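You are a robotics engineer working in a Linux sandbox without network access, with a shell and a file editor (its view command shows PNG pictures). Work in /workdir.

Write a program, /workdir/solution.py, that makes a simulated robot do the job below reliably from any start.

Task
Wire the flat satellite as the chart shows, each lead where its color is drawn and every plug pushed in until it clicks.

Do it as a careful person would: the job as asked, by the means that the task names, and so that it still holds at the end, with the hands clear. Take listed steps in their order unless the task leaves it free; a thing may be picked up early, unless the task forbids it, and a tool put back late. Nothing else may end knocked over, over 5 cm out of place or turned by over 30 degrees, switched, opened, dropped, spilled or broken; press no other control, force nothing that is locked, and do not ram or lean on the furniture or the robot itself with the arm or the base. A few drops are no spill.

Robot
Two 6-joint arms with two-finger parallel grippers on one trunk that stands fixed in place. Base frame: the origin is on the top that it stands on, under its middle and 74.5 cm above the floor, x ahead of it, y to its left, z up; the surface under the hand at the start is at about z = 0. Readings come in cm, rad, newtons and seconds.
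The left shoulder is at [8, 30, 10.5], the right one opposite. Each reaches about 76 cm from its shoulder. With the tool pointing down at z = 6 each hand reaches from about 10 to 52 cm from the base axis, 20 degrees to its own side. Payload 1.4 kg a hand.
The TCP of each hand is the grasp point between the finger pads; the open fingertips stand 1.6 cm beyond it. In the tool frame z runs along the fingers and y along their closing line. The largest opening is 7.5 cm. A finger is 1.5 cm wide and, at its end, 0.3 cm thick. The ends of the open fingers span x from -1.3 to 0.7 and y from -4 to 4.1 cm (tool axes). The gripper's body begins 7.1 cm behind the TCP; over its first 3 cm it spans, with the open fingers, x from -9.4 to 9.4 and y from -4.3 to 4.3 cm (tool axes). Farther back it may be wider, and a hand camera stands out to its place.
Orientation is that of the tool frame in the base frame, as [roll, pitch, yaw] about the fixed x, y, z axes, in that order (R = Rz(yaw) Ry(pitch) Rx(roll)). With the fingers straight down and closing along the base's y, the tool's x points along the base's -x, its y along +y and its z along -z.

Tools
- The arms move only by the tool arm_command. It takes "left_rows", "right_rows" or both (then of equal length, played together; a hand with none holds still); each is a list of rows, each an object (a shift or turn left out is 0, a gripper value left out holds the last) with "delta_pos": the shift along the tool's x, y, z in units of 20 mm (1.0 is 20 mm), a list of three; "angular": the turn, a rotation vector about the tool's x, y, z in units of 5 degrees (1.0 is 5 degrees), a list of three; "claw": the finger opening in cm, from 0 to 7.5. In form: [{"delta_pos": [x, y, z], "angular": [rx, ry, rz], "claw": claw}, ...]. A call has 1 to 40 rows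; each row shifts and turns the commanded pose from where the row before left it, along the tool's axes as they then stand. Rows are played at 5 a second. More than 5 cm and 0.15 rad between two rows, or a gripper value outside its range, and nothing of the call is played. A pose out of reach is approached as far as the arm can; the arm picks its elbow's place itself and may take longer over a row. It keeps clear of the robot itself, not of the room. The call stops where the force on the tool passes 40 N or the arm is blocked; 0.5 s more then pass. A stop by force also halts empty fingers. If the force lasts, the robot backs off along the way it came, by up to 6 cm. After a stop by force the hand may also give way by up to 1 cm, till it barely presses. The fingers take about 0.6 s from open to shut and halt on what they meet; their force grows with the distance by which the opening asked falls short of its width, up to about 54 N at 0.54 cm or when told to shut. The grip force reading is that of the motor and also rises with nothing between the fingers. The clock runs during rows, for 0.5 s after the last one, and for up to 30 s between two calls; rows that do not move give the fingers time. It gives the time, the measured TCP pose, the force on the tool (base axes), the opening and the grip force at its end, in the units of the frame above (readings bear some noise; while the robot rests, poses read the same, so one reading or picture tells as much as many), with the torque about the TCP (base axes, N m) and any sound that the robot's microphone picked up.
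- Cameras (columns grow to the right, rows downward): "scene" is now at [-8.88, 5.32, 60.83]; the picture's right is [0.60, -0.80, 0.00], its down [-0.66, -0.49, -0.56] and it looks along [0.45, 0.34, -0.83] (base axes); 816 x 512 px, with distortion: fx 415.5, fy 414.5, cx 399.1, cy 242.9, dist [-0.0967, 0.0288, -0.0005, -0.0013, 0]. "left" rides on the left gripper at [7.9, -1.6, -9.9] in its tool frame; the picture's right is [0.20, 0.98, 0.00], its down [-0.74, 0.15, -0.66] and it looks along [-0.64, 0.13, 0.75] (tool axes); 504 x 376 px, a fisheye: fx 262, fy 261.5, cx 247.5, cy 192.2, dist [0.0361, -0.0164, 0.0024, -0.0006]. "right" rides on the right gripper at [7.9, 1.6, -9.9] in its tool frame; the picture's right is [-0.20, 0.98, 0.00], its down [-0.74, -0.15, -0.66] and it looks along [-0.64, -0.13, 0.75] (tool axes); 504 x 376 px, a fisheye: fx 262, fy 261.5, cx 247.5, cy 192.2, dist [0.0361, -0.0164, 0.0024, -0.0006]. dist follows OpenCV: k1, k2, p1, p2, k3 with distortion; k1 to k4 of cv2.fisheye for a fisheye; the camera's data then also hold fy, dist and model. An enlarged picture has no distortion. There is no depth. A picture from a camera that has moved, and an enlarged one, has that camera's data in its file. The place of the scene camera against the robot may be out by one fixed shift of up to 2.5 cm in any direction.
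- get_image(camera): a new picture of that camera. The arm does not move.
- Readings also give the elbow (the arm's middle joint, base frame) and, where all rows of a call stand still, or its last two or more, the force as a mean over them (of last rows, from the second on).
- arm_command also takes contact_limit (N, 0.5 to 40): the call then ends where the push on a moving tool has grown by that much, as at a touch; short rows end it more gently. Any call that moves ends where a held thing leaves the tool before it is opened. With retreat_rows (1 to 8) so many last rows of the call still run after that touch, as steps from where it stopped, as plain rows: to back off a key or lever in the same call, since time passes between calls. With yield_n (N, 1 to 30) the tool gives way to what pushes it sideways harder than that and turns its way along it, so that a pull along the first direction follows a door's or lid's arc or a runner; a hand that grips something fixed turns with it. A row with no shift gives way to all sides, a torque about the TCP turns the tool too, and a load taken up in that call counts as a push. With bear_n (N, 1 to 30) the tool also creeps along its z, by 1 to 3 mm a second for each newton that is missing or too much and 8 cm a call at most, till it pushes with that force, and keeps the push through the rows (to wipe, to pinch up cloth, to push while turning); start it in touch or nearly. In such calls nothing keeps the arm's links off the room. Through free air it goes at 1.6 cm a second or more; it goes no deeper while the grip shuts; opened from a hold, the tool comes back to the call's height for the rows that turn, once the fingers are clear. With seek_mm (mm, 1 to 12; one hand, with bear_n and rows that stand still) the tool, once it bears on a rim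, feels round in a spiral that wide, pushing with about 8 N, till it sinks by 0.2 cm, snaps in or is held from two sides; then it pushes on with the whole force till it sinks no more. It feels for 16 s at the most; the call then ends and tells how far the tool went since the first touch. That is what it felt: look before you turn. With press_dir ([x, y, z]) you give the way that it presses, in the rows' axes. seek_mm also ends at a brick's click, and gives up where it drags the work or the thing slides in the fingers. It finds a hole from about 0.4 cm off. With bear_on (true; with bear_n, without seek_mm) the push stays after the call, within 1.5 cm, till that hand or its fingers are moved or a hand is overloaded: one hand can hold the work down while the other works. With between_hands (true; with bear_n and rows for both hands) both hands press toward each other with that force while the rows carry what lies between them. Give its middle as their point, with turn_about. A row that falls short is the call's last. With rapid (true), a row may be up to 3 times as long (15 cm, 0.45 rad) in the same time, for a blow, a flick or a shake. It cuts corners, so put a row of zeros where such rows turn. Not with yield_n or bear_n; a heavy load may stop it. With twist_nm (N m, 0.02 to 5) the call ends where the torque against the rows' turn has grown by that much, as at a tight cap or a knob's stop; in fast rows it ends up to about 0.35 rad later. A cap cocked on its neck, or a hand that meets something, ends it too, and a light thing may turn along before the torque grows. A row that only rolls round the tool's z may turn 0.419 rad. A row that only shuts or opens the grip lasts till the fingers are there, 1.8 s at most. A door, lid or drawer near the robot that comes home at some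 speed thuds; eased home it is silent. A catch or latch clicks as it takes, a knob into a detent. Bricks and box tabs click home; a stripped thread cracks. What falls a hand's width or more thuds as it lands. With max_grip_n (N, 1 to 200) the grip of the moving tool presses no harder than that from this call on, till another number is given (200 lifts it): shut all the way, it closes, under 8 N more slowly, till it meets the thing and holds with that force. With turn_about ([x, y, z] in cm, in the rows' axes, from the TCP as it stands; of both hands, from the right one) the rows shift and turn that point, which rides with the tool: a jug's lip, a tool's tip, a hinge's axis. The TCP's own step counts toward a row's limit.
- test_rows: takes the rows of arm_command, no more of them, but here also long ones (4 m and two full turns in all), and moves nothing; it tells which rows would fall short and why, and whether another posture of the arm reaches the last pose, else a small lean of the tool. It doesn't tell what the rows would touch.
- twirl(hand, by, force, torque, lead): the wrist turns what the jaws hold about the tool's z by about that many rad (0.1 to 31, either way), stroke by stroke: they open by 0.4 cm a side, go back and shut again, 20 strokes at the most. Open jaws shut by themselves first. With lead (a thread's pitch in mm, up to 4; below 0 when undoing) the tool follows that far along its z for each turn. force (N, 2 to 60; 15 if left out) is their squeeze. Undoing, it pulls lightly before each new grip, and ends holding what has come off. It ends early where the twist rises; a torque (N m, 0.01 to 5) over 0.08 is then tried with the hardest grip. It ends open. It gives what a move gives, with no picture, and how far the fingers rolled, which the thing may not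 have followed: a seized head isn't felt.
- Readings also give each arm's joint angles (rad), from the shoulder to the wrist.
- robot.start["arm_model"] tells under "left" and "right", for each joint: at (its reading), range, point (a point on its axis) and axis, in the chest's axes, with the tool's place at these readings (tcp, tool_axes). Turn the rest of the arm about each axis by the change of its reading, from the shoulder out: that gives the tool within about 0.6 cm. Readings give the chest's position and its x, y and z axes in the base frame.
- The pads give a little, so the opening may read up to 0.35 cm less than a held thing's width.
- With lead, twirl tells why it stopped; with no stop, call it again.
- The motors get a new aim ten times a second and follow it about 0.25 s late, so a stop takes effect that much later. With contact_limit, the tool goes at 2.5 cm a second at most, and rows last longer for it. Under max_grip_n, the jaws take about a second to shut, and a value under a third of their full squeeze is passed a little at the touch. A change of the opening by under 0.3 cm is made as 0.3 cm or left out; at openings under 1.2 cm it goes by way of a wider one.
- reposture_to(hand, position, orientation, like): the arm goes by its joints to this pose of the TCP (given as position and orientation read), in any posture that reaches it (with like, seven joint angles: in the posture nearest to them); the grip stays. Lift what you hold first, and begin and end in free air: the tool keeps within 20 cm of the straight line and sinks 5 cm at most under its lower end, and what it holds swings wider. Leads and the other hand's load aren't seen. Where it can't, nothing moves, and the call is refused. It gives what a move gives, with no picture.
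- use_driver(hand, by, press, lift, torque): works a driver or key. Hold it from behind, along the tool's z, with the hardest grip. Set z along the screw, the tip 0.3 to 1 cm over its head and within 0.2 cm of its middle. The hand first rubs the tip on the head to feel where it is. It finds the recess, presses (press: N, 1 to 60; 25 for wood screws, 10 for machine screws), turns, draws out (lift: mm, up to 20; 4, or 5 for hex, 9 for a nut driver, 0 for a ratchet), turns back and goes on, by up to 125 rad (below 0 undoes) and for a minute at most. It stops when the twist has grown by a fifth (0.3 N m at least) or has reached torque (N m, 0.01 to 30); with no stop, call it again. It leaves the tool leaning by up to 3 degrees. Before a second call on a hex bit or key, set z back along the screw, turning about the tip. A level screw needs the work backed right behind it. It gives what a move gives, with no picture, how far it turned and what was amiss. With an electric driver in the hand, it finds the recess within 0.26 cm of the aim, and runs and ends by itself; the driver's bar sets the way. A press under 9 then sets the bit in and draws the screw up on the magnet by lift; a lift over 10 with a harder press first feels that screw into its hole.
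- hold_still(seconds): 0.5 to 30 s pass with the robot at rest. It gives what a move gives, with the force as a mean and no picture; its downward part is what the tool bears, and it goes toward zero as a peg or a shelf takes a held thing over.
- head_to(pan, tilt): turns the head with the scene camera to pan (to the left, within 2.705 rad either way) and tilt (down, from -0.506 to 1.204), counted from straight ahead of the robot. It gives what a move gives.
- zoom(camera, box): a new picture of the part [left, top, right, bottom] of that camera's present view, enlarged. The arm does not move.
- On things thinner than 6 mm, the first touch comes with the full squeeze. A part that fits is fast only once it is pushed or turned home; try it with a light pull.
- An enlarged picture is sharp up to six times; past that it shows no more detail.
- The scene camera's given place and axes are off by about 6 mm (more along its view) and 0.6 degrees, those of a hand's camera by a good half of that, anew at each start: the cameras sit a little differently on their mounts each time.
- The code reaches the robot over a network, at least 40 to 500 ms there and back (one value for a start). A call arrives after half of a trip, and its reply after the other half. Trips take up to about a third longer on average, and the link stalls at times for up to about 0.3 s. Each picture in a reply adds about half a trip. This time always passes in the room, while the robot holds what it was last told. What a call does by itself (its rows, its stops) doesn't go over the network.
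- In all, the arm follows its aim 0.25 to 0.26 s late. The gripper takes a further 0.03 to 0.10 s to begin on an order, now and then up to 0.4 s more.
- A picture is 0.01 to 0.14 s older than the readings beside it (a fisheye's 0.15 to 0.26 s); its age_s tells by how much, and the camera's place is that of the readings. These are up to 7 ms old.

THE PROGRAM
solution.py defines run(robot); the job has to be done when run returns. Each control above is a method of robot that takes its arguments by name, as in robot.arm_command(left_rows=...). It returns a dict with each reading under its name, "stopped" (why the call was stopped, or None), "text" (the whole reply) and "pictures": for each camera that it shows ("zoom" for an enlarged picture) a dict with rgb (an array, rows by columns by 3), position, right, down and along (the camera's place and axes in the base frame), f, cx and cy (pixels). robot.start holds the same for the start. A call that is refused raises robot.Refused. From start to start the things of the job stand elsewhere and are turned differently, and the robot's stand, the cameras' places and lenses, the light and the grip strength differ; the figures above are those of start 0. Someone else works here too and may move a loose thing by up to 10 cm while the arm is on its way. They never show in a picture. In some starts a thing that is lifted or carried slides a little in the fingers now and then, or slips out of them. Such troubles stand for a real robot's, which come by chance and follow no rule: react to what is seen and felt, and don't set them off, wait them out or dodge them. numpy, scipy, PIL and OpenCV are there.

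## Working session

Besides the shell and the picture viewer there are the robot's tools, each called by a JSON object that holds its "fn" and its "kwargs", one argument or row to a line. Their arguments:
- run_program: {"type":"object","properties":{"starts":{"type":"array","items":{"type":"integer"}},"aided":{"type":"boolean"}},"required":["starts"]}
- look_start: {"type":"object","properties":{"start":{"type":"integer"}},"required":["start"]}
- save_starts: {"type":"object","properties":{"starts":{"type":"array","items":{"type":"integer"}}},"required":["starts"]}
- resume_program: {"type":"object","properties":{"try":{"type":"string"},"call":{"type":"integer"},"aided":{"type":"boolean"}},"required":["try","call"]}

Start 0 reads:
time_s: 0.0
left_position: [39.57, 29.58, 12.16]
left_orientation: [-3.135, -0.011, -3.14]
left_force: [-0.6, -0.6, -0.2]
left_moment: [0.03, 0.01, -0.02]
left_width: 7.5
left_grip_force: 0.0
left_joint angles: [0.009, 0.433, 0.0, 1.312, 1.407, 1.564, 0.009]
left_elbow: [19.13, 29.9, 34.5]
right_position: [39.65, -29.54, 12.47]
right_orientation: [3.133, -0.016, 3.138]
right_force: [-0.1, 0.1, -0.7]
right_moment: [0.02, -0.02, -0.02]
right_width: 7.5
right_grip_force: 0.0
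right_joint angles: [0.009, 0.443, 0.0, 1.286, 1.429, 1.562, 0.012]
right_elbow: [19.3, -29.9, 34.39]
chest position: [-0.02, -0.0, 10.49]
chest axes: [[1.0, 0.0, 0.0], [0.0, 1.0, 0.0], [0.0, 0.0, 1.0]]
head pan, tilt: [0.642, 0.97]
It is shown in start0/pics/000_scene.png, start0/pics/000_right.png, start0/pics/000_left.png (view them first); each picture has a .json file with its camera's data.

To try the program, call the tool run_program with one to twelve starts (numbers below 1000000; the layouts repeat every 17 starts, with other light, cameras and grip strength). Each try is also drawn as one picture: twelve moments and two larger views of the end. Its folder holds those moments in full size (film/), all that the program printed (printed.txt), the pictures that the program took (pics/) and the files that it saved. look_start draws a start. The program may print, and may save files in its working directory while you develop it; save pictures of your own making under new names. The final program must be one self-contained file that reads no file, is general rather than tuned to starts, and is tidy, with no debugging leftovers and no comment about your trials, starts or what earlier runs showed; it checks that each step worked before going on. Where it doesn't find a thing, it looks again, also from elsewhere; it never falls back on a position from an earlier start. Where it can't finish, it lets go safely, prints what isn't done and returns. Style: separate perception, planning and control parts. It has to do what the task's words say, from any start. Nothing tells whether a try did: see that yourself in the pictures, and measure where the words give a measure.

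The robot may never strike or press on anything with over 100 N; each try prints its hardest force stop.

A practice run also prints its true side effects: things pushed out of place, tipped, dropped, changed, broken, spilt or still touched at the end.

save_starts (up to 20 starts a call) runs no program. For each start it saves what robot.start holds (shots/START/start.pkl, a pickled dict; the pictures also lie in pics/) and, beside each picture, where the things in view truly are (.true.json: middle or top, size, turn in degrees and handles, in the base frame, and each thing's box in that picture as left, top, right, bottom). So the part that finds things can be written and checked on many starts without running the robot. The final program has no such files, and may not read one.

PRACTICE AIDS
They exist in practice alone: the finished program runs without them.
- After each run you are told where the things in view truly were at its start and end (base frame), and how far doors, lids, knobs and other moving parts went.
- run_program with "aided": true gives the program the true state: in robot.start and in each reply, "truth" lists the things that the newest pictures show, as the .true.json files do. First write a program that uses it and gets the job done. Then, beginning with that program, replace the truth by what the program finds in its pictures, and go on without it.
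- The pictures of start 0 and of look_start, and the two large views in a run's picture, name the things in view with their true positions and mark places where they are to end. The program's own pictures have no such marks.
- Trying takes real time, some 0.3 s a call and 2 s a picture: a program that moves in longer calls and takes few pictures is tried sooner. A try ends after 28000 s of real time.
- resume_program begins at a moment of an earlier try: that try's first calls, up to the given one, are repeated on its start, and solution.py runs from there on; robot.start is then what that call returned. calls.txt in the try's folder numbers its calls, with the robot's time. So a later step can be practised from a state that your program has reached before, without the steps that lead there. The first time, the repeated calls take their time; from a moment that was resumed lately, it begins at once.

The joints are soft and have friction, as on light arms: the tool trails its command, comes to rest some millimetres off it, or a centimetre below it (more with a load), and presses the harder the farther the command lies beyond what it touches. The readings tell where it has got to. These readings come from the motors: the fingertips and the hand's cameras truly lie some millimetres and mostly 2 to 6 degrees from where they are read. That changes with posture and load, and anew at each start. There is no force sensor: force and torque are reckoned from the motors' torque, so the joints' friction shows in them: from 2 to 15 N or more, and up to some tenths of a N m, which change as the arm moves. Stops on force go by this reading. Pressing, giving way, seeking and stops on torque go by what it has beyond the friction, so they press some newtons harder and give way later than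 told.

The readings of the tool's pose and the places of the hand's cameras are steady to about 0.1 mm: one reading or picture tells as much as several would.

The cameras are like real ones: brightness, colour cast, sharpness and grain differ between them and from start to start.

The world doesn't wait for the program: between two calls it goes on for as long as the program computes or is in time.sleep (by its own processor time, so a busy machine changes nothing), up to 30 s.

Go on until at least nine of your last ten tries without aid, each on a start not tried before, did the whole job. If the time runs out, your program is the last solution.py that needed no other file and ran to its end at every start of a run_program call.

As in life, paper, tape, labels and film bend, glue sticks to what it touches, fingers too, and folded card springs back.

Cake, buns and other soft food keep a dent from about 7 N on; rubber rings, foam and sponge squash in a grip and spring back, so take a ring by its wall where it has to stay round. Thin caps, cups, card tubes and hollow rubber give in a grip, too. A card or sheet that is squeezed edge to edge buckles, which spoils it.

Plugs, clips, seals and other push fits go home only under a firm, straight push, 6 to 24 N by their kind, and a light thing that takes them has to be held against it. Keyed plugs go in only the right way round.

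```bash
cd /workdir; ls -laR . | head -50; for f in start0/pics/*.json; do echo $f; cat $f; echo; done; nproc; free -g; python3 -c "import cv2, numpy, scipy; print(cv2.__version__, numpy.__version__, scipy.__version__)"; pip list 2>/dev/null
```

```text
.:
total 16
drwxr-xr-x  4 agent agent 4096 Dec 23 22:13 .
drwxr-xr-x 22 root  root  4096 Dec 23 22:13 ..
drwxr-xr-x  2 agent agent 4096 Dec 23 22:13 pics
drwxr-xr-x  3 agent agent 4096 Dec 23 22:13 start0

./pics:
total 8
drwxr-xr-x 2 agent agent 4096 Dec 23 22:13 .
drwxr-xr-x 4 agent agent 4096 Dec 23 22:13 ..

./start0:
total 12
drwxr-xr-x 3 agent agent 4096 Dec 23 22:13 .
drwxr-xr-x 4 agent agent 4096 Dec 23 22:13 ..
drwxr-xr-x 2 agent agent 4096 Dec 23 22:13 pics

./start0/pics:
total 988
drwxr-xr-x 2 agent agent   4096 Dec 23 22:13 .
drwxr-xr-x 3 agent agent   4096 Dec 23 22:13 ..
-rw-r--r-- 1 agent agent    272 Jan  1  1970 000_left.json
-rw-r--r-- 1 agent agent 288940 Jan  1  1970 000_left.png
-rw-r--r-- 1 agent agent    272 Jan  1  1970 000_right.json
-rw-r--r-- 1 agent agent 185909 Jan  1  1970 000_right.png
-rw-r--r-- 1 agent agent    274 Jan  1  1970 000_scene.json
-rw-r--r-- 1 agent agent 511865 Jan  1  1970 000_scene.png
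start0/pics/000_left.json
{"position": [31.83, 27.96, 22.07], "right": [-0.2034, 0.9791, -0.0052], "down": [0.746, 0.1584, 0.6468], "along": [0.6342, 0.1277, -0.7626], "f": 262.0, "cx": 247.5, "cy": 192.2, "fy": 261.5, "dist": [0.0361, -0.0164, 0.0024, -0.0006], "model": "fisheye", "age_s": 0.228}
start0/pics/000_right.json
{"position": [31.95, -27.95, 22.51], "right": [0.2065, 0.9784, 0.0034], "down": [0.7495, -0.1604, 0.6423], "along": [0.629, -0.1301, -0.7665], "f": 262.0, "cx": 247.5, "cy": 192.2, "fy": 261.5, "dist": [0.0361, -0.0164, 0.0024, -0.0006], "model": "fisheye", "age_s": 0.23}
start0/pics/000_scene.json
{"position": [-8.88, 5.32, 60.83], "right": [0.5986, -0.8011, 0.0], "down": [-0.6612, -0.4941, -0.5645], "along": [0.4522, 0.3379, -0.8254], "f": 415.5, "cx": 399.1, "cy": 242.9, "fy": 414.5, "dist": [-0.0967, 0.0288, -0.0005, -0.0013, 0], "model": "radial", "age_s": 0.101}
2
               total        used        free      shared  buff/cache   available
Mem:               3           0           3           0           0           3
Swap:              0           0           0
4.12.0 2.3.5 1.16.1
```

View /workdir/start0/pics/000_scene.png

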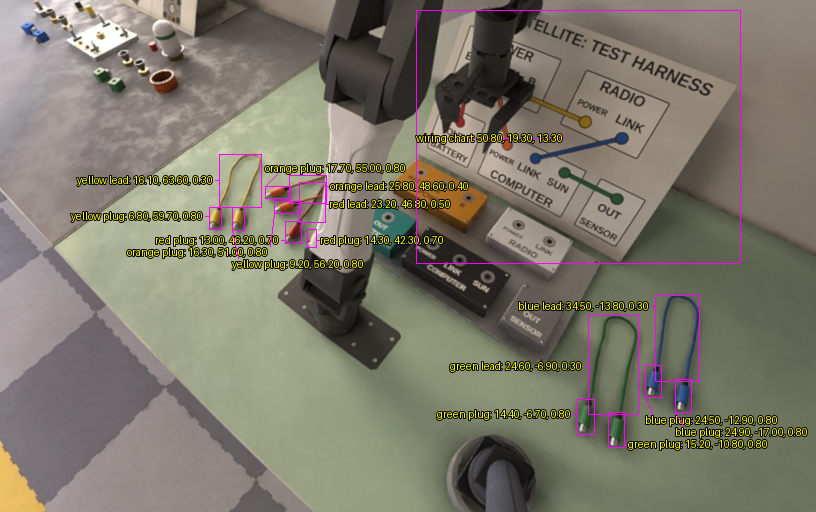

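View /workdir/start0/pics/000_right.png

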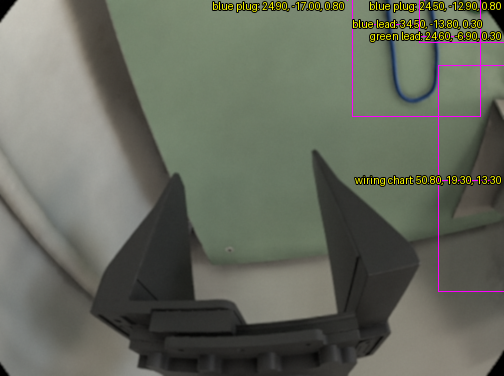

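View /workdir/start0/pics/000_left.png

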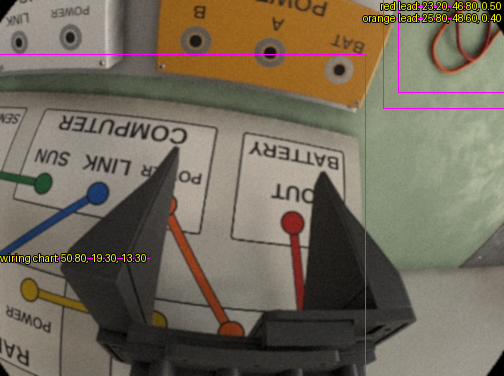

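{"fn": "save_starts", "kwargs": {
  "starts": [0,1,2,3,4,5,6,7,8,9,10,11,12,13,14,15,16]
}}

```text
shots/0: start.pkl, pics/000_scene.true.json, pics/000_right.true.json, pics/000_left.true.json
shots/1: start.pkl, pics/000_scene.true.json, pics/000_right.true.json, pics/000_left.true.json
shots/2: start.pkl, pics/000_scene.true.json, pics/000_right.true.json, pics/000_left.true.json
shots/3: start.pkl, pics/000_scene.true.json, pics/000_right.true.json, pics/000_left.true.json
shots/4: start.pkl, pics/000_scene.true.json, pics/000_right.true.json, pics/000_left.true.json
shots/5: start.pkl, pics/000_scene.true.json, pics/000_right.true.json, pics/000_left.true.json
shots/6: start.pkl, pics/000_scene.true.json, pics/000_right.true.json, pics/000_left.true.json
shots/7: start.pkl, pics/000_scene.true.json, pics/000_right.true.json, pics/000_left.true.json
shots/8: start.pkl, pics/000_scene.true.json, pics/000_right.true.json, pics/000_left.true.json
shots/9: start.pkl, pics/000_scene.true.json, pics/000_right.true.json, pics/000_left.true.json
shots/10: start.pkl, pics/000_scene.true.json, pics/000_right.true.json, pics/000_left.true.json
shots/11: start.pkl, pics/000_scene.true.json, pics/000_right.true.json, pics/000_left.true.json
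shots/12: start.pkl, pics/000_scene.true.json, pics/000_right.true.json, pics/000_left.true.json
shots/13: start.pkl, pics/000_scene.true.json, pics/000_right.true.json, pics/000_left.true.json
shots/14: start.pkl, pics/000_scene.true.json, pics/000_right.true.json, pics/000_left.true.json
shots/15: start.pkl, pics/000_scene.true.json, pics/000_right.true.json, pics/000_left.true.json
shots/16: start.pkl, pics/000_scene.true.json, pics/000_right.true.json, pics/000_left.true.json
```

```bash
cd /workdir; ls -la shots/0 shots/0/pics; cat shots/0/pics/000_scene.true.json; echo; cat shots/0/pics/000_left.true.json; echo; python3 -c "
import pickle
s=pickle.load(open('shots/0/start.pkl','rb'))
for k,v in s.items():
    if k=='pictures':
        for c,p in v.items():
            print(c,{a:(b if a!='rgb' else b.shape) for a,b in p.items()})
    else: print(k,v)
"
```

```text
shots/0:
total 2352
drwxr-xr-x  3 agent agent    4096 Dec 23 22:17 .
drwxr-xr-x 19 agent agent    4096 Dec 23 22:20 ..
drwxr-xr-x  2 agent agent    4096 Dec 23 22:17 pics
-rw-r--r--  1 agent agent 2395389 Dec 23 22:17 start.pkl

shots/0/pics:
total 1012
drwxr-xr-x 2 agent agent   4096 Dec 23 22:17 .
drwxr-xr-x 3 agent agent   4096 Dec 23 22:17 ..
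-rw-r--r-- 1 agent agent    272 Jan  1  1970 000_left.json
-rw-r--r-- 1 agent agent 303202 Jan  1  1970 000_left.png
-rw-r--r-- 1 agent agent   2335 Jan  1  1970 000_left.true.json
-rw-r--r-- 1 agent agent    272 Jan  1  1970 000_right.json
-rw-r--r-- 1 agent agent 189348 Jan  1  1970 000_right.png
-rw-r--r-- 1 agent agent   2393 Jan  1  1970 000_right.true.json
-rw-r--r-- 1 agent agent    274 Jan  1  1970 000_scene.json
-rw-r--r-- 1 agent agent 503600 Jan  1  1970 000_scene.png
-rw-r--r-- 1 agent agent   2713 Jan  1  1970 000_scene.true.json
{"time_s": 0.0, "things": [{"name": "red lead", "centre": [23.2, 46.8, 0.5], "corners": [[16.3, 42.9, 0.7], [29.4, 46.8, 0.7], [28.7, 49.9, 0.5], [15.0, 46.7, 0.7]], "top_z": 0.8, "box": [299, 182, 325, 222]}, {"name": "red plug", "centre": [13.0, 46.2, 0.7], "size": [1.5, 1.5, 4.6], "yaw": -74.0, "tilt": 90, "foot_top_z": [-0.1, 1.6], "box": [285, 221, 301, 243]}, {"name": "red plug", "centre": [14.3, 42.3, 0.7], "size": [1.5, 1.5, 4.6], "yaw": -75.0, "tilt": 90, "foot_top_z": [-0.1, 1.6], "box": [307, 229, 316, 247]}, {"name": "orange lead", "centre": [25.8, 48.6, 0.4], "corners": [[30.7, 44.3, 0.2], [32.0, 46.9, 0.2], [19.6, 54.1, 0.8], [18.1, 50.0, 0.8]], "top_z": 0.8, "box": [289, 175, 326, 203]}, {"name": "orange plug", "centre": [17.7, 55.0, 0.8], "size": [1.5, 1.5, 4.6], "yaw": -115.0, "tilt": 90, "foot_top_z": [0.0, 1.5], "box": [265, 186, 290, 198]}, {"name": "orange plug", "centre": [16.3, 51.0, 0.8], "size": [1.5, 1.5, 4.6], "yaw": -119.0, "tilt": 89, "foot_top_z": [0.0, 1.6], "box": [274, 201, 300, 213]}, {"name": "yellow lead", "centre": [16.1, 63.6, 0.3], "corners": [[10.9, 57.4, 0.8], [22.2, 65.5, 0.2], [20.3, 68.2, 0.2], [8.5, 60.9, 0.8]], "top_z": 0.8, "box": [219, 154, 261, 207]}, {"name": "yellow plug", "centre":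 [6.8, 59.7, 0.8], "size": [1.5, 1.5, 4.6], "yaw": -55.0, "tilt": 90, "foot_top_z": [0.0, 1.5], "box": [209, 207, 221, 229]}, {"name": "yellow plug", "centre": [9.2, 56.2, 0.8], "size": [1.5, 1.5, 4.6], "yaw": -55.0, "tilt": 90, "foot_top_z": [0.0, 1.5], "box": [232, 207, 244, 230]}, {"name": "blue lead", "centre": [34.5, -13.8, 0.3], "corners": [[27.0, -16.8, 0.8], [40.8, -14.5, 0.2], [40.3, -11.3, 0.2], [26.5, -12.6, 0.8]], "top_z": 0.8, "box": [655, 295, 699, 381]}, {"name": "blue plug", "centre": [24.5, -12.9, 0.8], "size": [1.5, 1.5, 4.6], "yaw": -83.0, "tilt": 90, "foot_top_z": [0.0, 1.5], "box": [645, 365, 661, 397]}, {"name": "blue plug", "centre": [24.9, -17.0, 0.8], "size": [1.5, 1.5, 4.6], "yaw": -83.0, "tilt": 90, "foot_top_z": [0.0, 1.5], "box": [675, 379, 691, 412]}, {"name": "green lead", "centre": [24.6, -6.9, 0.3], "corners": [[17.3, -10.4, 0.8], [30.9, -7.8, 0.2], [30.6, -4.1, 0.2], [16.5, -6.3, 0.8]], "top_z": 0.8, "box": [588, 315, 638, 414]}, {"name": "green plug", "centre": [14.4, -6.7, 0.8], "size": [1.5, 1.5, 4.6], "yaw": -79.0, "tilt": 90, "foot_top_z": [0.0, 1.5], "box": [577, 399, 594, 434]}, {"name": "green plug", "centre": [15.2, -10.8, 0.8], "size": [1.5, 1.5, 4.6], "yaw": -79.0, "tilt": 90, "foot_top_z": [0.0, 1.5], "box": [608, 412, 624, 447]}, {"name": "wiring chart", "centre": [50.8, 19.3, 13.3], "size": [42.0, 19.3, 26.5], "yaw": -91.0, "tilt": 0, "foot_top_z": [0.0, 26.5], "box": [416, 10, 740, 263]}]}
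{"time_s": 0.0, "things": [{"name": "red lead", "centre": [23.2, 46.8, 0.5], "corners": [[16.3, 42.9, 0.7], [29.4, 46.8, 0.7], [28.7, 49.9, 0.5], [15.0, 46.7, 0.7]], "top_z": 0.8, "box": [398, -86, 540, 92]}, {"name": "red plug", "centre": [13.0, 46.2, 0.7], "size": [1.5, 1.5, 4.6], "yaw": -74.0, "tilt": 90, "foot_top_z": [-0.1, 1.6]}, {"name": "red plug", "centre": [14.3, 42.3, 0.7], "size": [1.5, 1.5, 4.6], "yaw": -75.0, "tilt": 90, "foot_top_z": [-0.1, 1.6]}, {"name": "orange lead", "centre": [25.8, 48.6, 0.4], "corners": [[30.7, 44.3, 0.2], [32.0, 46.9, 0.2], [19.6, 54.1, 0.8], [18.1, 50.0, 0.8]], "top_z": 0.8, "box": [383, -75, 544, 108]}, {"name": "orange plug", "centre": [17.7, 55.0, 0.8], "size": [1.5, 1.5, 4.6], "yaw": -115.0, "tilt": 90, "foot_top_z": [0.0, 1.5]}, {"name": "orange plug", "centre": [16.3, 51.0, 0.8], "size": [1.5, 1.5, 4.6], "yaw": -119.0, "tilt": 89, "foot_top_z": [0.0, 1.6]}, {"name": "yellow lead", "centre": [16.1, 63.6, 0.3], "corners": [[10.9, 57.4, 0.8], [22.2, 65.5, 0.2], [20.3, 68.2, 0.2], [8.5, 60.9, 0.8]], "top_z": 0.8}, {"name": "yellow plug", "centre": [6.8, 59.7, 0.8], "size": [1.5, 1.5, 4.6], "yaw": -55.0, "tilt": 90, "foot_top_z": [0.0, 1.5]}, {"name": "yellow plug", "centre": [9.2, 56.2, 0.8], "size": [1.5, 1.5, 4.6], "yaw": -55.0, "tilt": 90, "foot_top_z": [0.0, 1.5]}, {"name": "blue lead", "centre": [34.5, -13.8, 0.3], "corners": [[27.0, -16.8, 0.8], [40.8, -14.5, 0.2], [40.3, -11.3, 0.2], [26.5, -12.6, 0.8]], "top_z": 0.8}, {"name": "blue plug", "centre": [24.5, -12.9, 0.8], "size": [1.5, 1.5, 4.6], "yaw": -83.0, "tilt": 90, "foot_top_z": [0.0, 1.5]}, {"name": "blue plug", "centre": [24.9, -17.0, 0.8], "size": [1.5, 1.5, 4.6], "yaw": -83.0, "tilt": 90, "foot_top_z": [0.0, 1.5]}, {"name": "green lead", "centre": [24.6, -6.9, 0.3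], "corners": [[17.3, -10.4, 0.8], [30.9, -7.8, 0.2], [30.6, -4.1, 0.2], [16.5, -6.3, 0.8]], "top_z": 0.8}, {"name": "green plug", "centre": [14.4, -6.7, 0.8], "size": [1.5, 1.5, 4.6], "yaw": -79.0, "tilt": 90, "foot_top_z": [0.0, 1.5]}, {"name": "green plug", "centre": [15.2, -10.8, 0.8], "size": [1.5, 1.5, 4.6], "yaw": -79.0, "tilt": 90, "foot_top_z": [0.0, 1.5]}, {"name": "wiring chart", "centre": [50.8, 19.3, 13.3], "size": [42.0, 19.3, 26.5], "yaw": -91.0, "tilt": 0, "foot_top_z": [0.0, 26.5], "box": [-48, 54, 365, 468]}]}
stopped None
text time_s: 0.0
left_position: [39.57, 29.58, 12.16]
left_orientation: [-3.135, -0.011, -3.14]
left_force: [-0.6, -0.6, -0.2]
left_moment: [0.03, 0.01, -0.02]
left_width: 7.5
left_grip_force: 0.0
left_joint angles: [0.009, 0.433, 0.0, 1.312, 1.407, 1.564, 0.009]
left_elbow: [19.13, 29.9, 34.5]
right_position: [39.65, -29.54, 12.47]
right_orientation: [3.133, -0.016, 3.138]
right_force: [-0.1, 0.1, -0.7]
right_moment: [0.02, -0.02, -0.02]
right_width: 7.5
right_grip_force: 0.0
right_joint angles: [0.009, 0.443, 0.0, 1.286, 1.429, 1.562, 0.012]
right_elbow: [19.3, -29.9, 34.39]
chest position: [-0.02, -0.0, 10.49]
chest axes: [[1.0, 0.0, 0.0], [0.0, 1.0, 0.0], [0.0, 0.0, 1.0]]
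head pan, tilt: [0.642, 0.97]
time_s 0.0
left_position [39.57, 29.58, 12.16]
left_orientation [-3.135, -0.011, -3.14]
left_force [-0.6, -0.6, -0.2]
left_moment [0.03, 0.01, -0.02]
left_width 7.5
left_grip_force 0.0
left_joint angles [0.009, 0.433, 0.0, 1.312, 1.407, 1.564, 0.009]
left_elbow [19.13, 29.9, 34.5]
right_position [39.65, -29.54, 12.47]
right_orientation [3.133, -0.016, 3.138]
right_force [-0.1, 0.1, -0.7]
right_moment [0.02, -0.02, -0.02]
right_width 7.5
right_grip_force 0.0
right_joint angles [0.009, 0.443, 0.0, 1.286, 1.429, 1.562, 0.012]
right_elbow [19.3, -29.9, 34.39]
chest position [-0.02, -0.0, 10.49]
chest axes [[1.0, 0.0, 0.0], [0.0, 1.0, 0.0], [0.0, 0.0, 1.0]]
head pan, tilt [0.642, 0.97]
scene {'position': array([-8.88,  5.32, 60.83]), 'right': array([ 0.5986, -0.8011,  0.    ]), 'down': array([-0.6612, -0.4941, -0.5645]), 'along': array([ 0.4522,  0.3379, -0.8254]), 'f': 415.5, 'cx': 399.1, 'cy': 242.9, 'fy': 414.5, 'dist': array([-0.0967,  0.0288, -0.0005, -0.0013,  0.    ]), 'model': 'radial', 'age_s': 0.101, 'rgb': (512, 816, 3)}
right {'position': array([ 31.95, -27.95,  22.51]), 'right': array([0.2065, 0.9784, 0.0034]), 'down': array([ 0.7495, -0.1604,  0.6423]), 'along': array([ 0.629 , -0.1301, -0.7665]), 'f': 262.0, 'cx': 247.5, 'cy': 192.2, 'fy': 261.5, 'dist': array([ 0.0361, -0.0164,  0.0024, -0.0006]), 'model': 'fisheye', 'age_s': 0.23, 'rgb': (376, 504, 3)}
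left {'position': array([31.83, 27.96, 22.07]), 'right': array([-0.2034,  0.9791, -0.0052]), 'down': array([0.746 , 0.1584, 0.6468]), 'along': array([ 0.6342,  0.1277, -0.7626]), 'f': 262.0, 'cx': 247.5, 'cy': 192.2, 'fy': 261.5, 'dist': array([ 0.0361, -0.0164,  0.0024, -0.0006]), 'model': 'fisheye', 'age_s': 0.228, 'rgb': (376, 504, 3)}
arm_model {'left': {'at': [0.00803, 0.43284, 0.0, 1.31249, 1.40708, 1.56364, 0.00925], 'range': [[-2.58309, 3.01942], [-1.53589, 2.05949], [0.0, 0.0], [0.03491, 3.05433], [-1.53589, 1.53589], [0.03491, 3.10669], [-2.05949, 2.05949]], 'point': [[6.0, 30.0, -4.09], [8.0, 29.98, 0.0], [8.0, 29.98, 0.0], [19.07, 29.89, 23.97], [44.24, 29.69, 25.63], [48.11, 29.66, 18.18], [44.12, 29.67, 14.7]], 'axis': [[0.0, 0.0, -1.0], [0.008, 1.0, 0.0], [0.0, 0.0, 0.0], [0.008, 1.0, 0.0], [0.008, 1.0, 0.0], [0.9999, -0.008, -0.0107], [0.0107, 0.0071, 0.9999]], 'slides': [False, False, False, False, False, False, False], 'tcp': [39.58, 29.57, 1.65], 'tool_axes': [[-0.9999, -0.0013, 0.0108], [-0.0013, 1.0, -0.0071], [-0.0107, -0.0071, -0.9999]]}, 'right': {'at': [0.0082, 0.44279, 0.0, 1.28613, 1.42908, 1.56259, 0.01134], 'range': [[-2.58309, 3.01942], [-1.53589, 2.05949], [0.0, 0.0], [0.03491, 3.05433], [-1.53589, 1.53589], [0.03491, 3.10669], [-2.05949, 2.05949]], 'point': [[6.0, -30.0, -4.09], [8.0, -29.98, 0.0], [8.0, -29.98, 0.0], [19.31, -29.89, 23.86], [44.45, -29.68, 25.92], [48.28, -29.65, 18.46], [44.27, -29.66, 14.99]], 'axis': [[0.0, 0.0, 1.0], [-0.0082, 1.0, 0.0], [0.0, 0.0, 0.0], [-0.0082, 1.0, 0.0], [-0.0082, 1.0, 0.0], [-0.9998, -0.0082, 0.0165], [-0.0165, 0.008, -0.9998]], 'slides': [False, False, False, False, False, False, False], 'tcp': [39.65, -29.54, 1.97], 'tool_axes': [[-0.9999, 0.0032, 0.0165], [0.0033, 1.0, 0.008], [-0.0165, 0.008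, -0.9998]]}}
```

```bash
cd /workdir; mkdir -p v; python3 -c "
import cv2, numpy as np
for g in range(0,17,4):
    ims=[cv2.imread(f'shots/{i}/pics/000_scene.png') for i in range(g,min(g+4,17))]
    while len(ims)<4: ims.append(np.zeros_like(ims[0]))
    cv2.imwrite(f'v/m{g}.png',np.vstack([np.hstack(ims[:2]),np.hstack(ims[2:])]))
"
python3 - <<E
import json,pickle
for i in range(17):
    s=pickle.load(open(f'/workdir/shots/{i}/start.pkl','rb'))
    print(i, s['left_position'], s['right_position'], s['head pan, tilt'], s['pictures']['scene']['position'])
    th={}
    for c in ['scene','left','right']:
        for t in json.load(open(f'/workdir/shots/{i}/pics/000_{c}.true.json'))['things']:
            th[(t['name'],tuple(t['centre']))]=t
    print('   ', '; '.join(f"{t['name'].split()[0]} {t['centre'][0]:.0f},{t['centre'][1]:.0f} y{t.get('yaw'):.0f}" for t in th.values() if 'lead' not in t['name']))
E
```

```text
0 [39.57, 29.58, 12.16] [39.65, -29.54, 12.47] [0.642, 0.97] [-8.88  5.32 60.83]
    red 13,46 y-74; red 14,42 y-75; orange 18,55 y-115; orange 16,51 y-119; yellow 7,60 y-55; yellow 9,56 y-55; blue 24,-13 y-83; blue 25,-17 y-83; green 14,-7 y-79; green 15,-11 y-79; wiring 51,19 y-91
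1 [8.65, 64.03, 12.76] [39.64, -29.57, 12.53] [0.291, 1.026] [-7.95  2.42 60.37]
    red 15,34 y-69; red 16,30 y-69; orange 36,55 y-110; orange 34,51 y-110; yellow 27,69 y-99; yellow 27,65 y-99; blue 38,-15 y-61; blue 40,-18 y-61; green 23,-3 y-125; green 21,-6 y-125
2 [19.08, 62.83, 11.85] [39.78, -29.54, 12.44] [0.264, 1.133] [-8.86  1.93 59.51]
    red 17,35 y-64; red 19,32 y-64; orange 21,49 y-123; orange 18,46 y-123; yellow 39,71 y-51; yellow 42,68 y-51; blue 17,-11 y-113; blue 15,-15 y-113; green 21,6 y-109; green 20,2 y-109; heater 36,103 y-90
3 [18.95, 62.88, 11.98] [39.5, -29.57, 12.53] [0.501, 1.049] [-8.81  3.93 60.17]
    red 26,46 y-115; red 24,42 y-115; orange 36,55 y-92; orange 36,51 y-92; yellow 27,66 y-63; yellow 29,62 y-63; blue 20,-12 y-56; blue 22,-15 y-56; green 36,-6 y-90; green 36,-10 y-89; heater 36,103 y-90
4 [16.17, 54.22, 12.24] [39.78, -29.56, 12.45] [0.553, 1.169] [-10.01   3.69  59.26]
    red 22,49 y-64; red 24,45 y-62; orange 11,47 y-73; orange 12,43 y-73; yellow 8,69 y-95; yellow 7,64 y-95; blue 4,-10 y-78; blue 5,-14 y-78; green 15,-4 y-95; green 15,-9 y-95; wiring 46,24 y-85
5 [8.65, 64.01, 12.89] [39.27, -29.59, 12.68] [0.187, 0.916] [-6.82  1.74 61.32]
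    red 18,37 y-130; red 15,34 y-130; orange 34,55 y-78; orange 35,51 y-78; yellow 26,69 y-54; yellow 29,65 y-54; blue 36,-15 y-97; blue 36,-19 y-97; green 27,-4 y-120; green 25,-8 y-120
6 [39.5, 29.54, 12.1] [39.66, -29.57, 12.37] [0.492, 1.115] [-9.33  3.57 59.65]
    red 20,47 y-106; red 18,43 y-106; orange 9,49 y-61; orange 11,45 y-61; yellow 29,70 y-59; yellow 31,67 y-59; blue 11,-12 y-100; blue 10,-16 y-100; green 22,-3 y-53; green 24,-7 y-53; wiring 52,22 y-88
7 [39.78, 29.49, 10.95] [39.75, -29.61, 12.44] [0.602, 1.154] [-10.09   4.06  59.36]
    red 24,47 y-72; red 26,43 y-73; orange 11,53 y-105; orange 10,49 y-105; yellow 6,63 y-70; yellow 7,59 y-70; blue 11,-5 y-86; blue 11,-9 y-86; green 7,9 y-80; green 8,5 y-80; wiring 53,20 y-88
8 [18.91, 62.88, 11.9] [39.71, -29.58, 12.42] [0.305, 0.857] [-6.65  2.95 61.9 ]
    red 28,48 y-99; red 28,44 y-99; orange 42,59 y-121; orange 40,55 y-121; yellow 22,62 y-96; yellow 21,58 y-96; blue 40,-13 y-84; blue 40,-17 y-84; green 18,0 y-94; green 17,-4 y-94; heater 36,103 y-90
9 [39.56, 29.58, 12.14] [39.65, -29.54, 12.42] [0.25, 0.967] [-7.36  2.21 60.87]
    red 22,49 y-74; red 24,45 y-73; orange 14,51 y-85; orange 14,47 y-85; yellow 13,60 y-79; yellow 14,56 y-79; blue 23,-18 y-111; blue 22,-21 y-111; green 9,-0 y-55; green 12,-4 y-55; wiring 50,20 y-90
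10 [39.65, 29.57, 12.1] [39.65, -29.53, 12.43] [0.379, 0.864] [-6.94  3.6  61.84]
    orange 16,55 y-83; orange 16,51 y-83; yellow 32,71 y-100; yellow 31,67 y-100; blue 40,-15 y-118; blue 38,-18 y-118; green 24,-1 y-118; green 22,-4 y-118; wiring 62,20 y-94
11 [18.9, 62.8, 11.98] [39.83, -29.56, 12.43] [0.288, 1.026] [-7.94  2.38 60.36]
    red 18,40 y-116; red 16,36 y-116; orange 37,59 y-118; orange 35,55 y-118; yellow 25,64 y-112; yellow 23,61 y-112; blue 12,-10 y-117; blue 10,-14 y-117; green 18,-5 y-63; green 20,-8 y-63; heater 30,103 y-90
12 [39.2, 29.56, 12.22] [39.56, -29.55, 12.47] [0.721, 1.037] [-9.77  5.48 60.26]
    red 31,48 y-97; red 30,44 y-97; orange 13,58 y-95; orange 13,54 y-95; yellow 24,68 y-74; yellow 25,63 y-74; blue 12,-5 y-113; blue 11,-9 y-114; green 20,-4 y-100; green 19,-8 y-99; wiring 52,11 y-94
13 [39.71, 29.55, 12.56] [39.29, -29.57, 12.72] [0.414, 1.0] [-8.1   3.47 60.58]
    red 15,48 y-65; orange 18,56 y-106; orange 17,52 y-102; yellow 34,67 y-97; yellow 34,63 y-97; blue 36,-6 y-96; blue 36,-10 y-96; green 16,-4 y-83; green 16,-8 y-83; wiring 57,11 y-87
14 [18.95, 62.75, 11.93] [39.72, -29.61, 12.48] [0.284, 1.066] [-8.28  2.25 60.03]
    red 26,47 y-86; red 27,43 y-86; orange 14,44 y-113; orange 12,40 y-113; yellow 8,52 y-81; yellow 9,48 y-81; blue 25,-19 y-110; blue 23,-23 y-110; green 11,6 y-118; green 9,2 y-118; heater 26,103 y-90
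15 [16.16, 54.13, 12.95] [39.77, -29.51, 12.41] [0.321, 1.08] [-8.5   2.5  59.92]
    red 21,40 y-93; red 21,36 y-93; orange 37,56 y-129; orange 34,52 y-129; yellow 31,62 y-98; blue 16,-9 y-108; blue 15,-13 y-108; green 22,1 y-107; green 21,-3 y-107
16 [39.62, 29.6, 12.11] [39.66, -29.56, 12.47] [0.504, 1.004] [-8.47  4.15 60.54]
    red 19,46 y-56; red 21,42 y-56; orange 19,55 y-54; orange 22,52 y-54; yellow 28,71 y-73; yellow 30,67 y-73; blue 11,-9 y-68; blue 12,-13 y-68; green 15,6 y-120; green 13,2 y-120; wiring 58,22 y-89
```

View /workdir/v/m0.png

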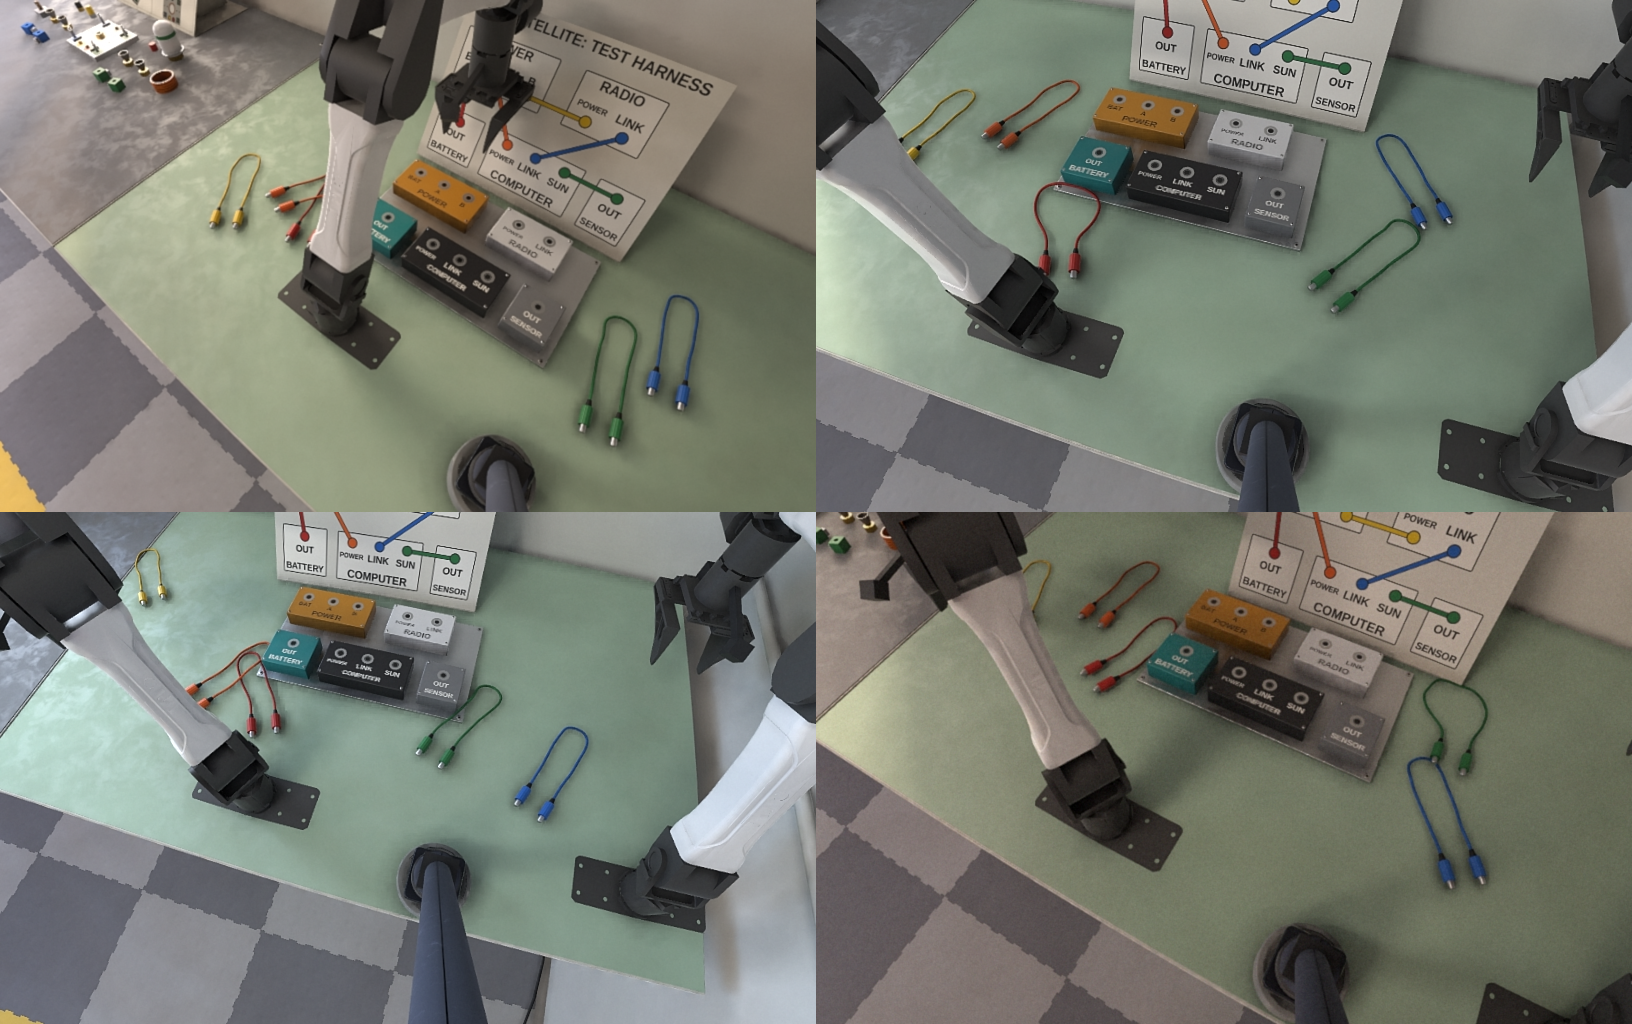

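View /workdir/v/m4.png

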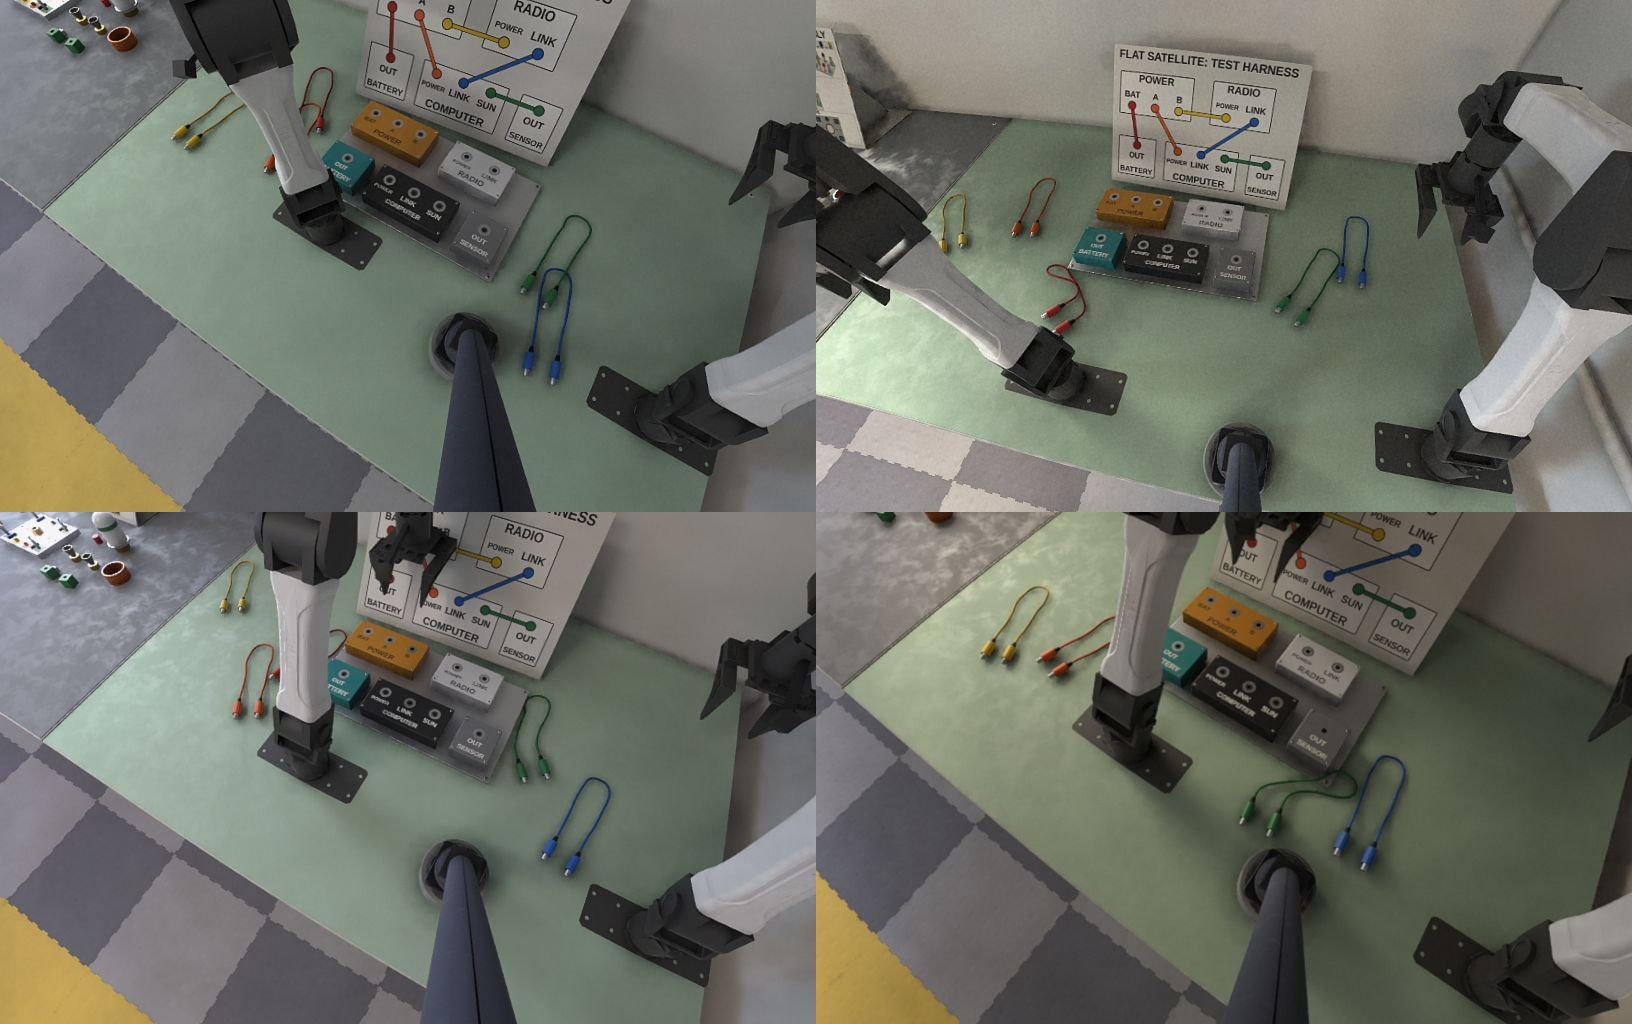

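View /workdir/v/m8.png

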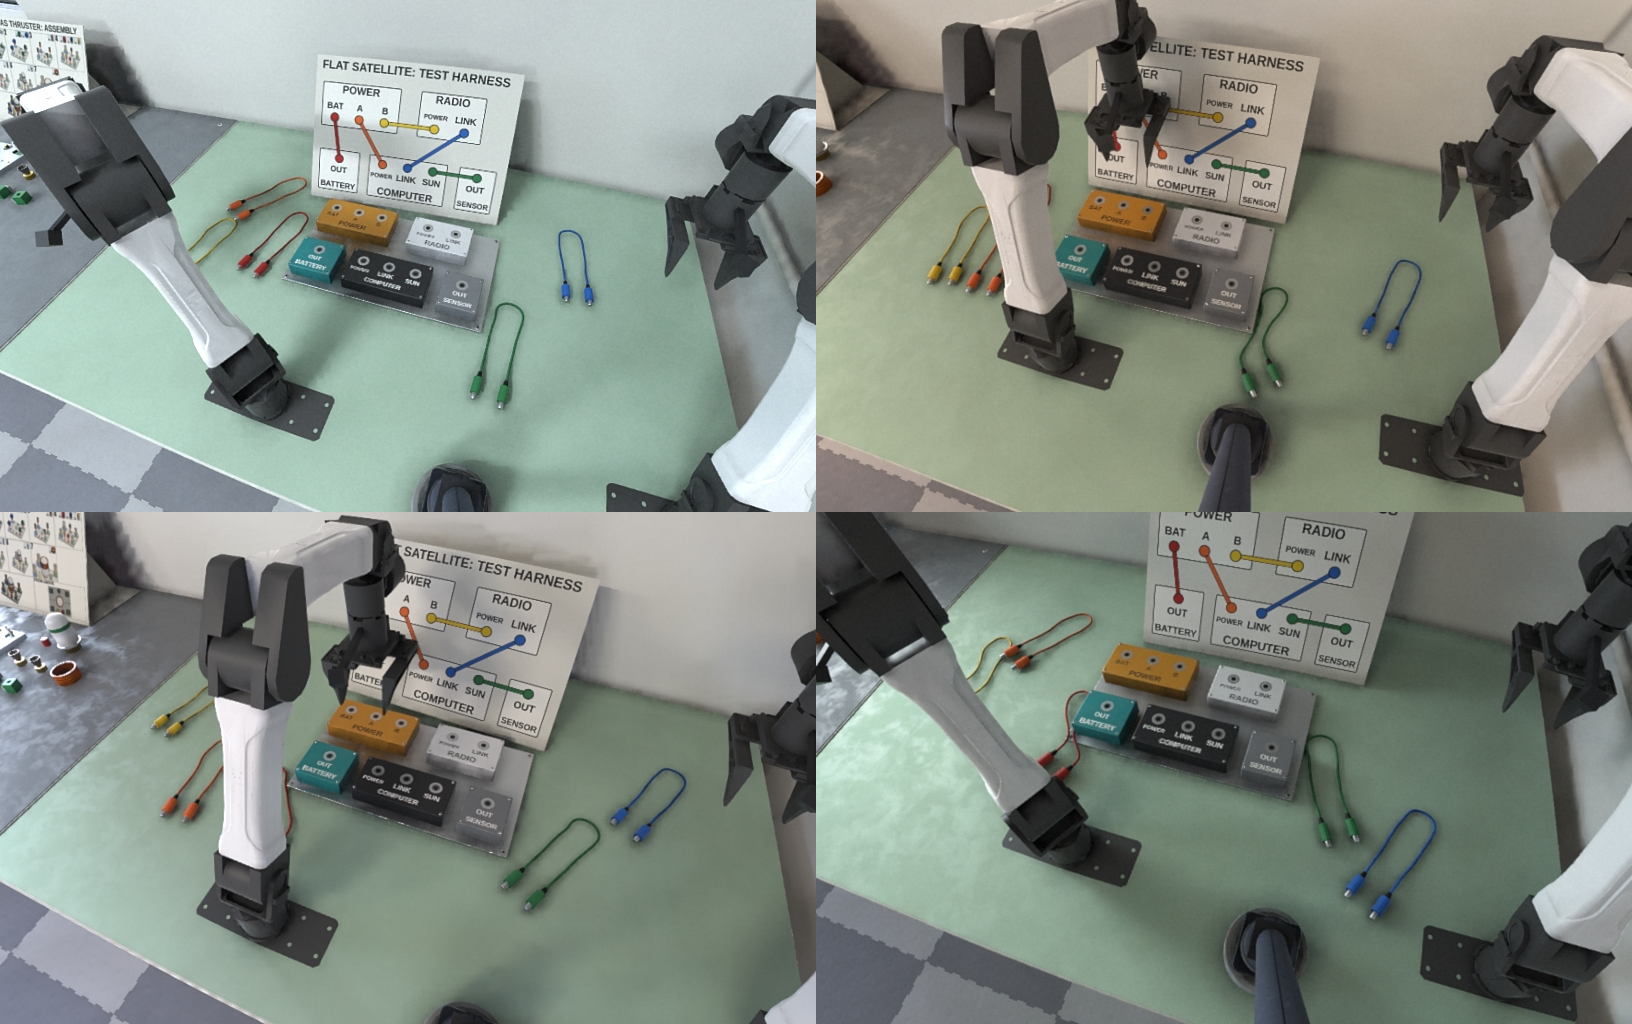

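View /workdir/v/m12.png

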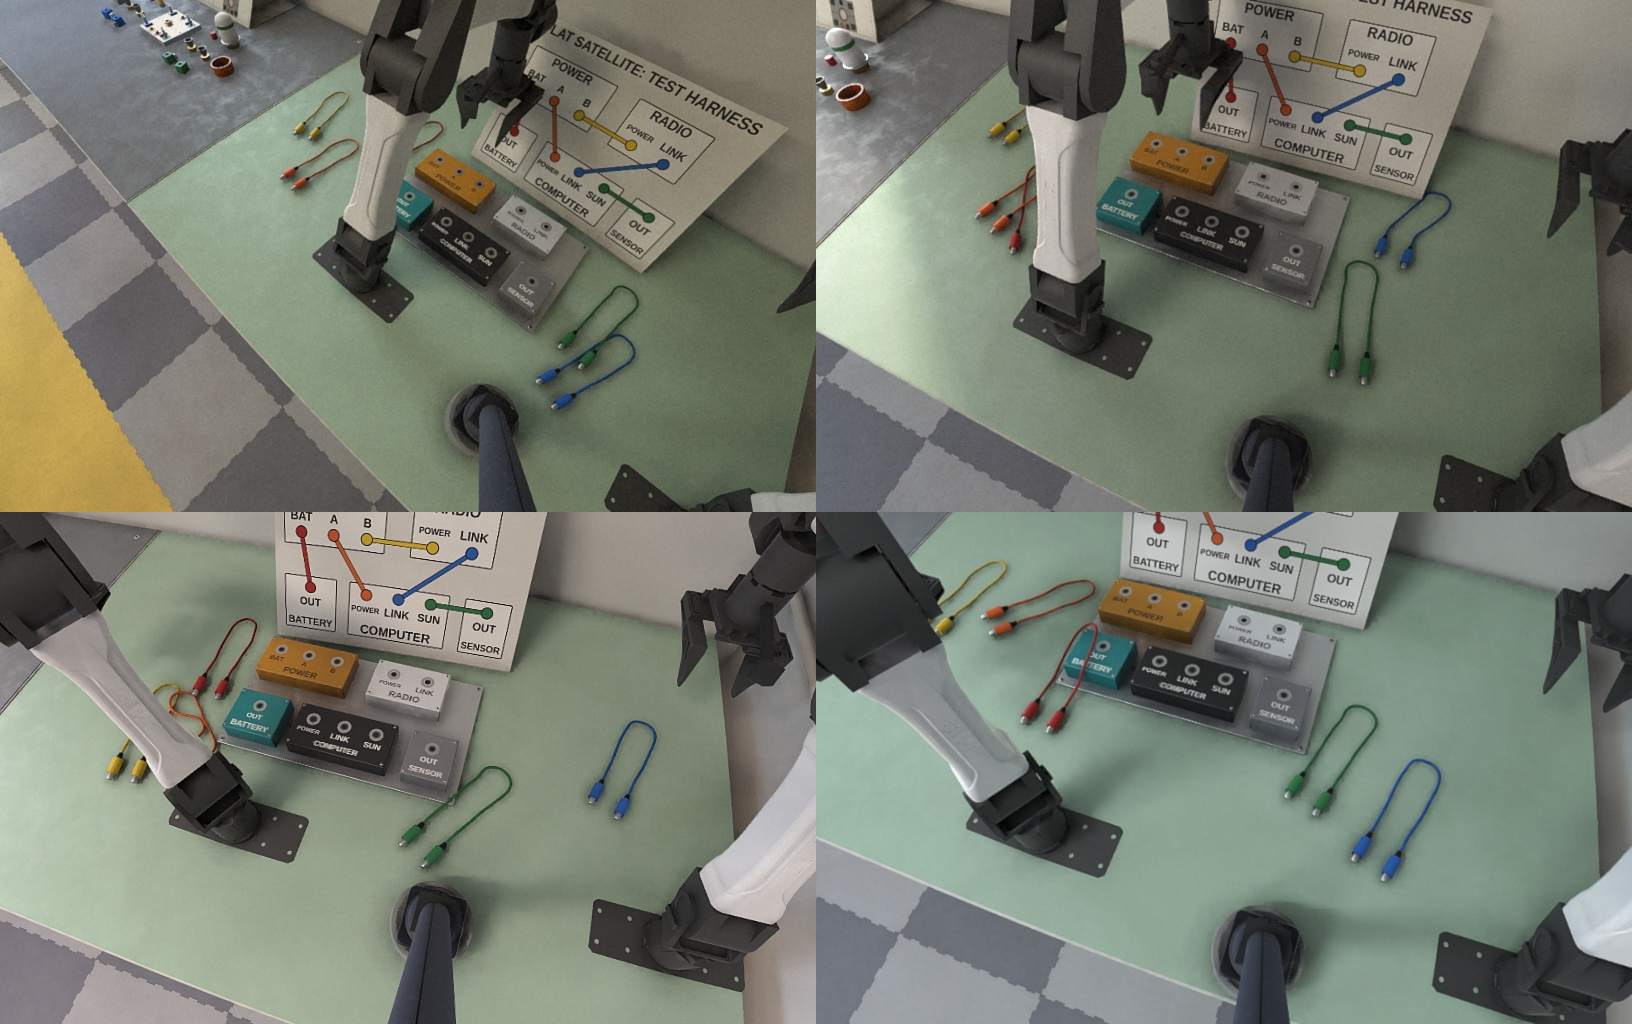

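```bash
cd /workdir; cat > solution.py <<'E'
import os, sys, time
import numpy as np
def run(robot):
    print(os.getcwd(), os.listdir('.'), sys.version)
    print([m for m in dir(robot) if not m.startswith('_')])
    print(robot.start.get('truth'))
    t=time.time()
    r=robot.zoom(camera='scene', box=[470,370,570,433]); print(r['text'], time.time()-t)
    print({k:v for k,v in r['pictures']['zoom'].items() if k!='rgb'}, r['pictures']['zoom']['rgb'].shape)
    r=robot.zoom(camera='scene', box=[280,190,500,335])
    r=robot.zoom(camera='scene', box=[335,245,440,310])
    r=robot.zoom(camera='scene', box=[620,120,816,320])
    r=robot.get_image(camera='right'); print(r['text'], time.time()-t)
    r=robot.zoom(camera='right', box=[190,100,300,210]); print(r['text'], time.time()-t)
    print({k:v for k,v in r['pictures']['zoom'].items() if k!='rgb'}, r['pictures']['zoom']['rgb'].shape)
    r=robot.arm_command(right_rows=[{'delta_pos':[0,1,0],'claw':1.5}]*8); print(r['text'], time.time()-t, r['pictures'].keys(), r.keys())
    r=robot.test_rows(right_rows=[{'delta_pos':[0,30,0]}]); print(r)
    r=robot.head_to(pan=-0.3,tilt=0.9); print(r['text'], time.time()-t, r['pictures'].keys())
    r=robot.hold_still(seconds=1); print(r['text'], time.time()-t, r['pictures'].keys())
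    open('test.txt','w').write('x')
E
```

```text
(no output)
```

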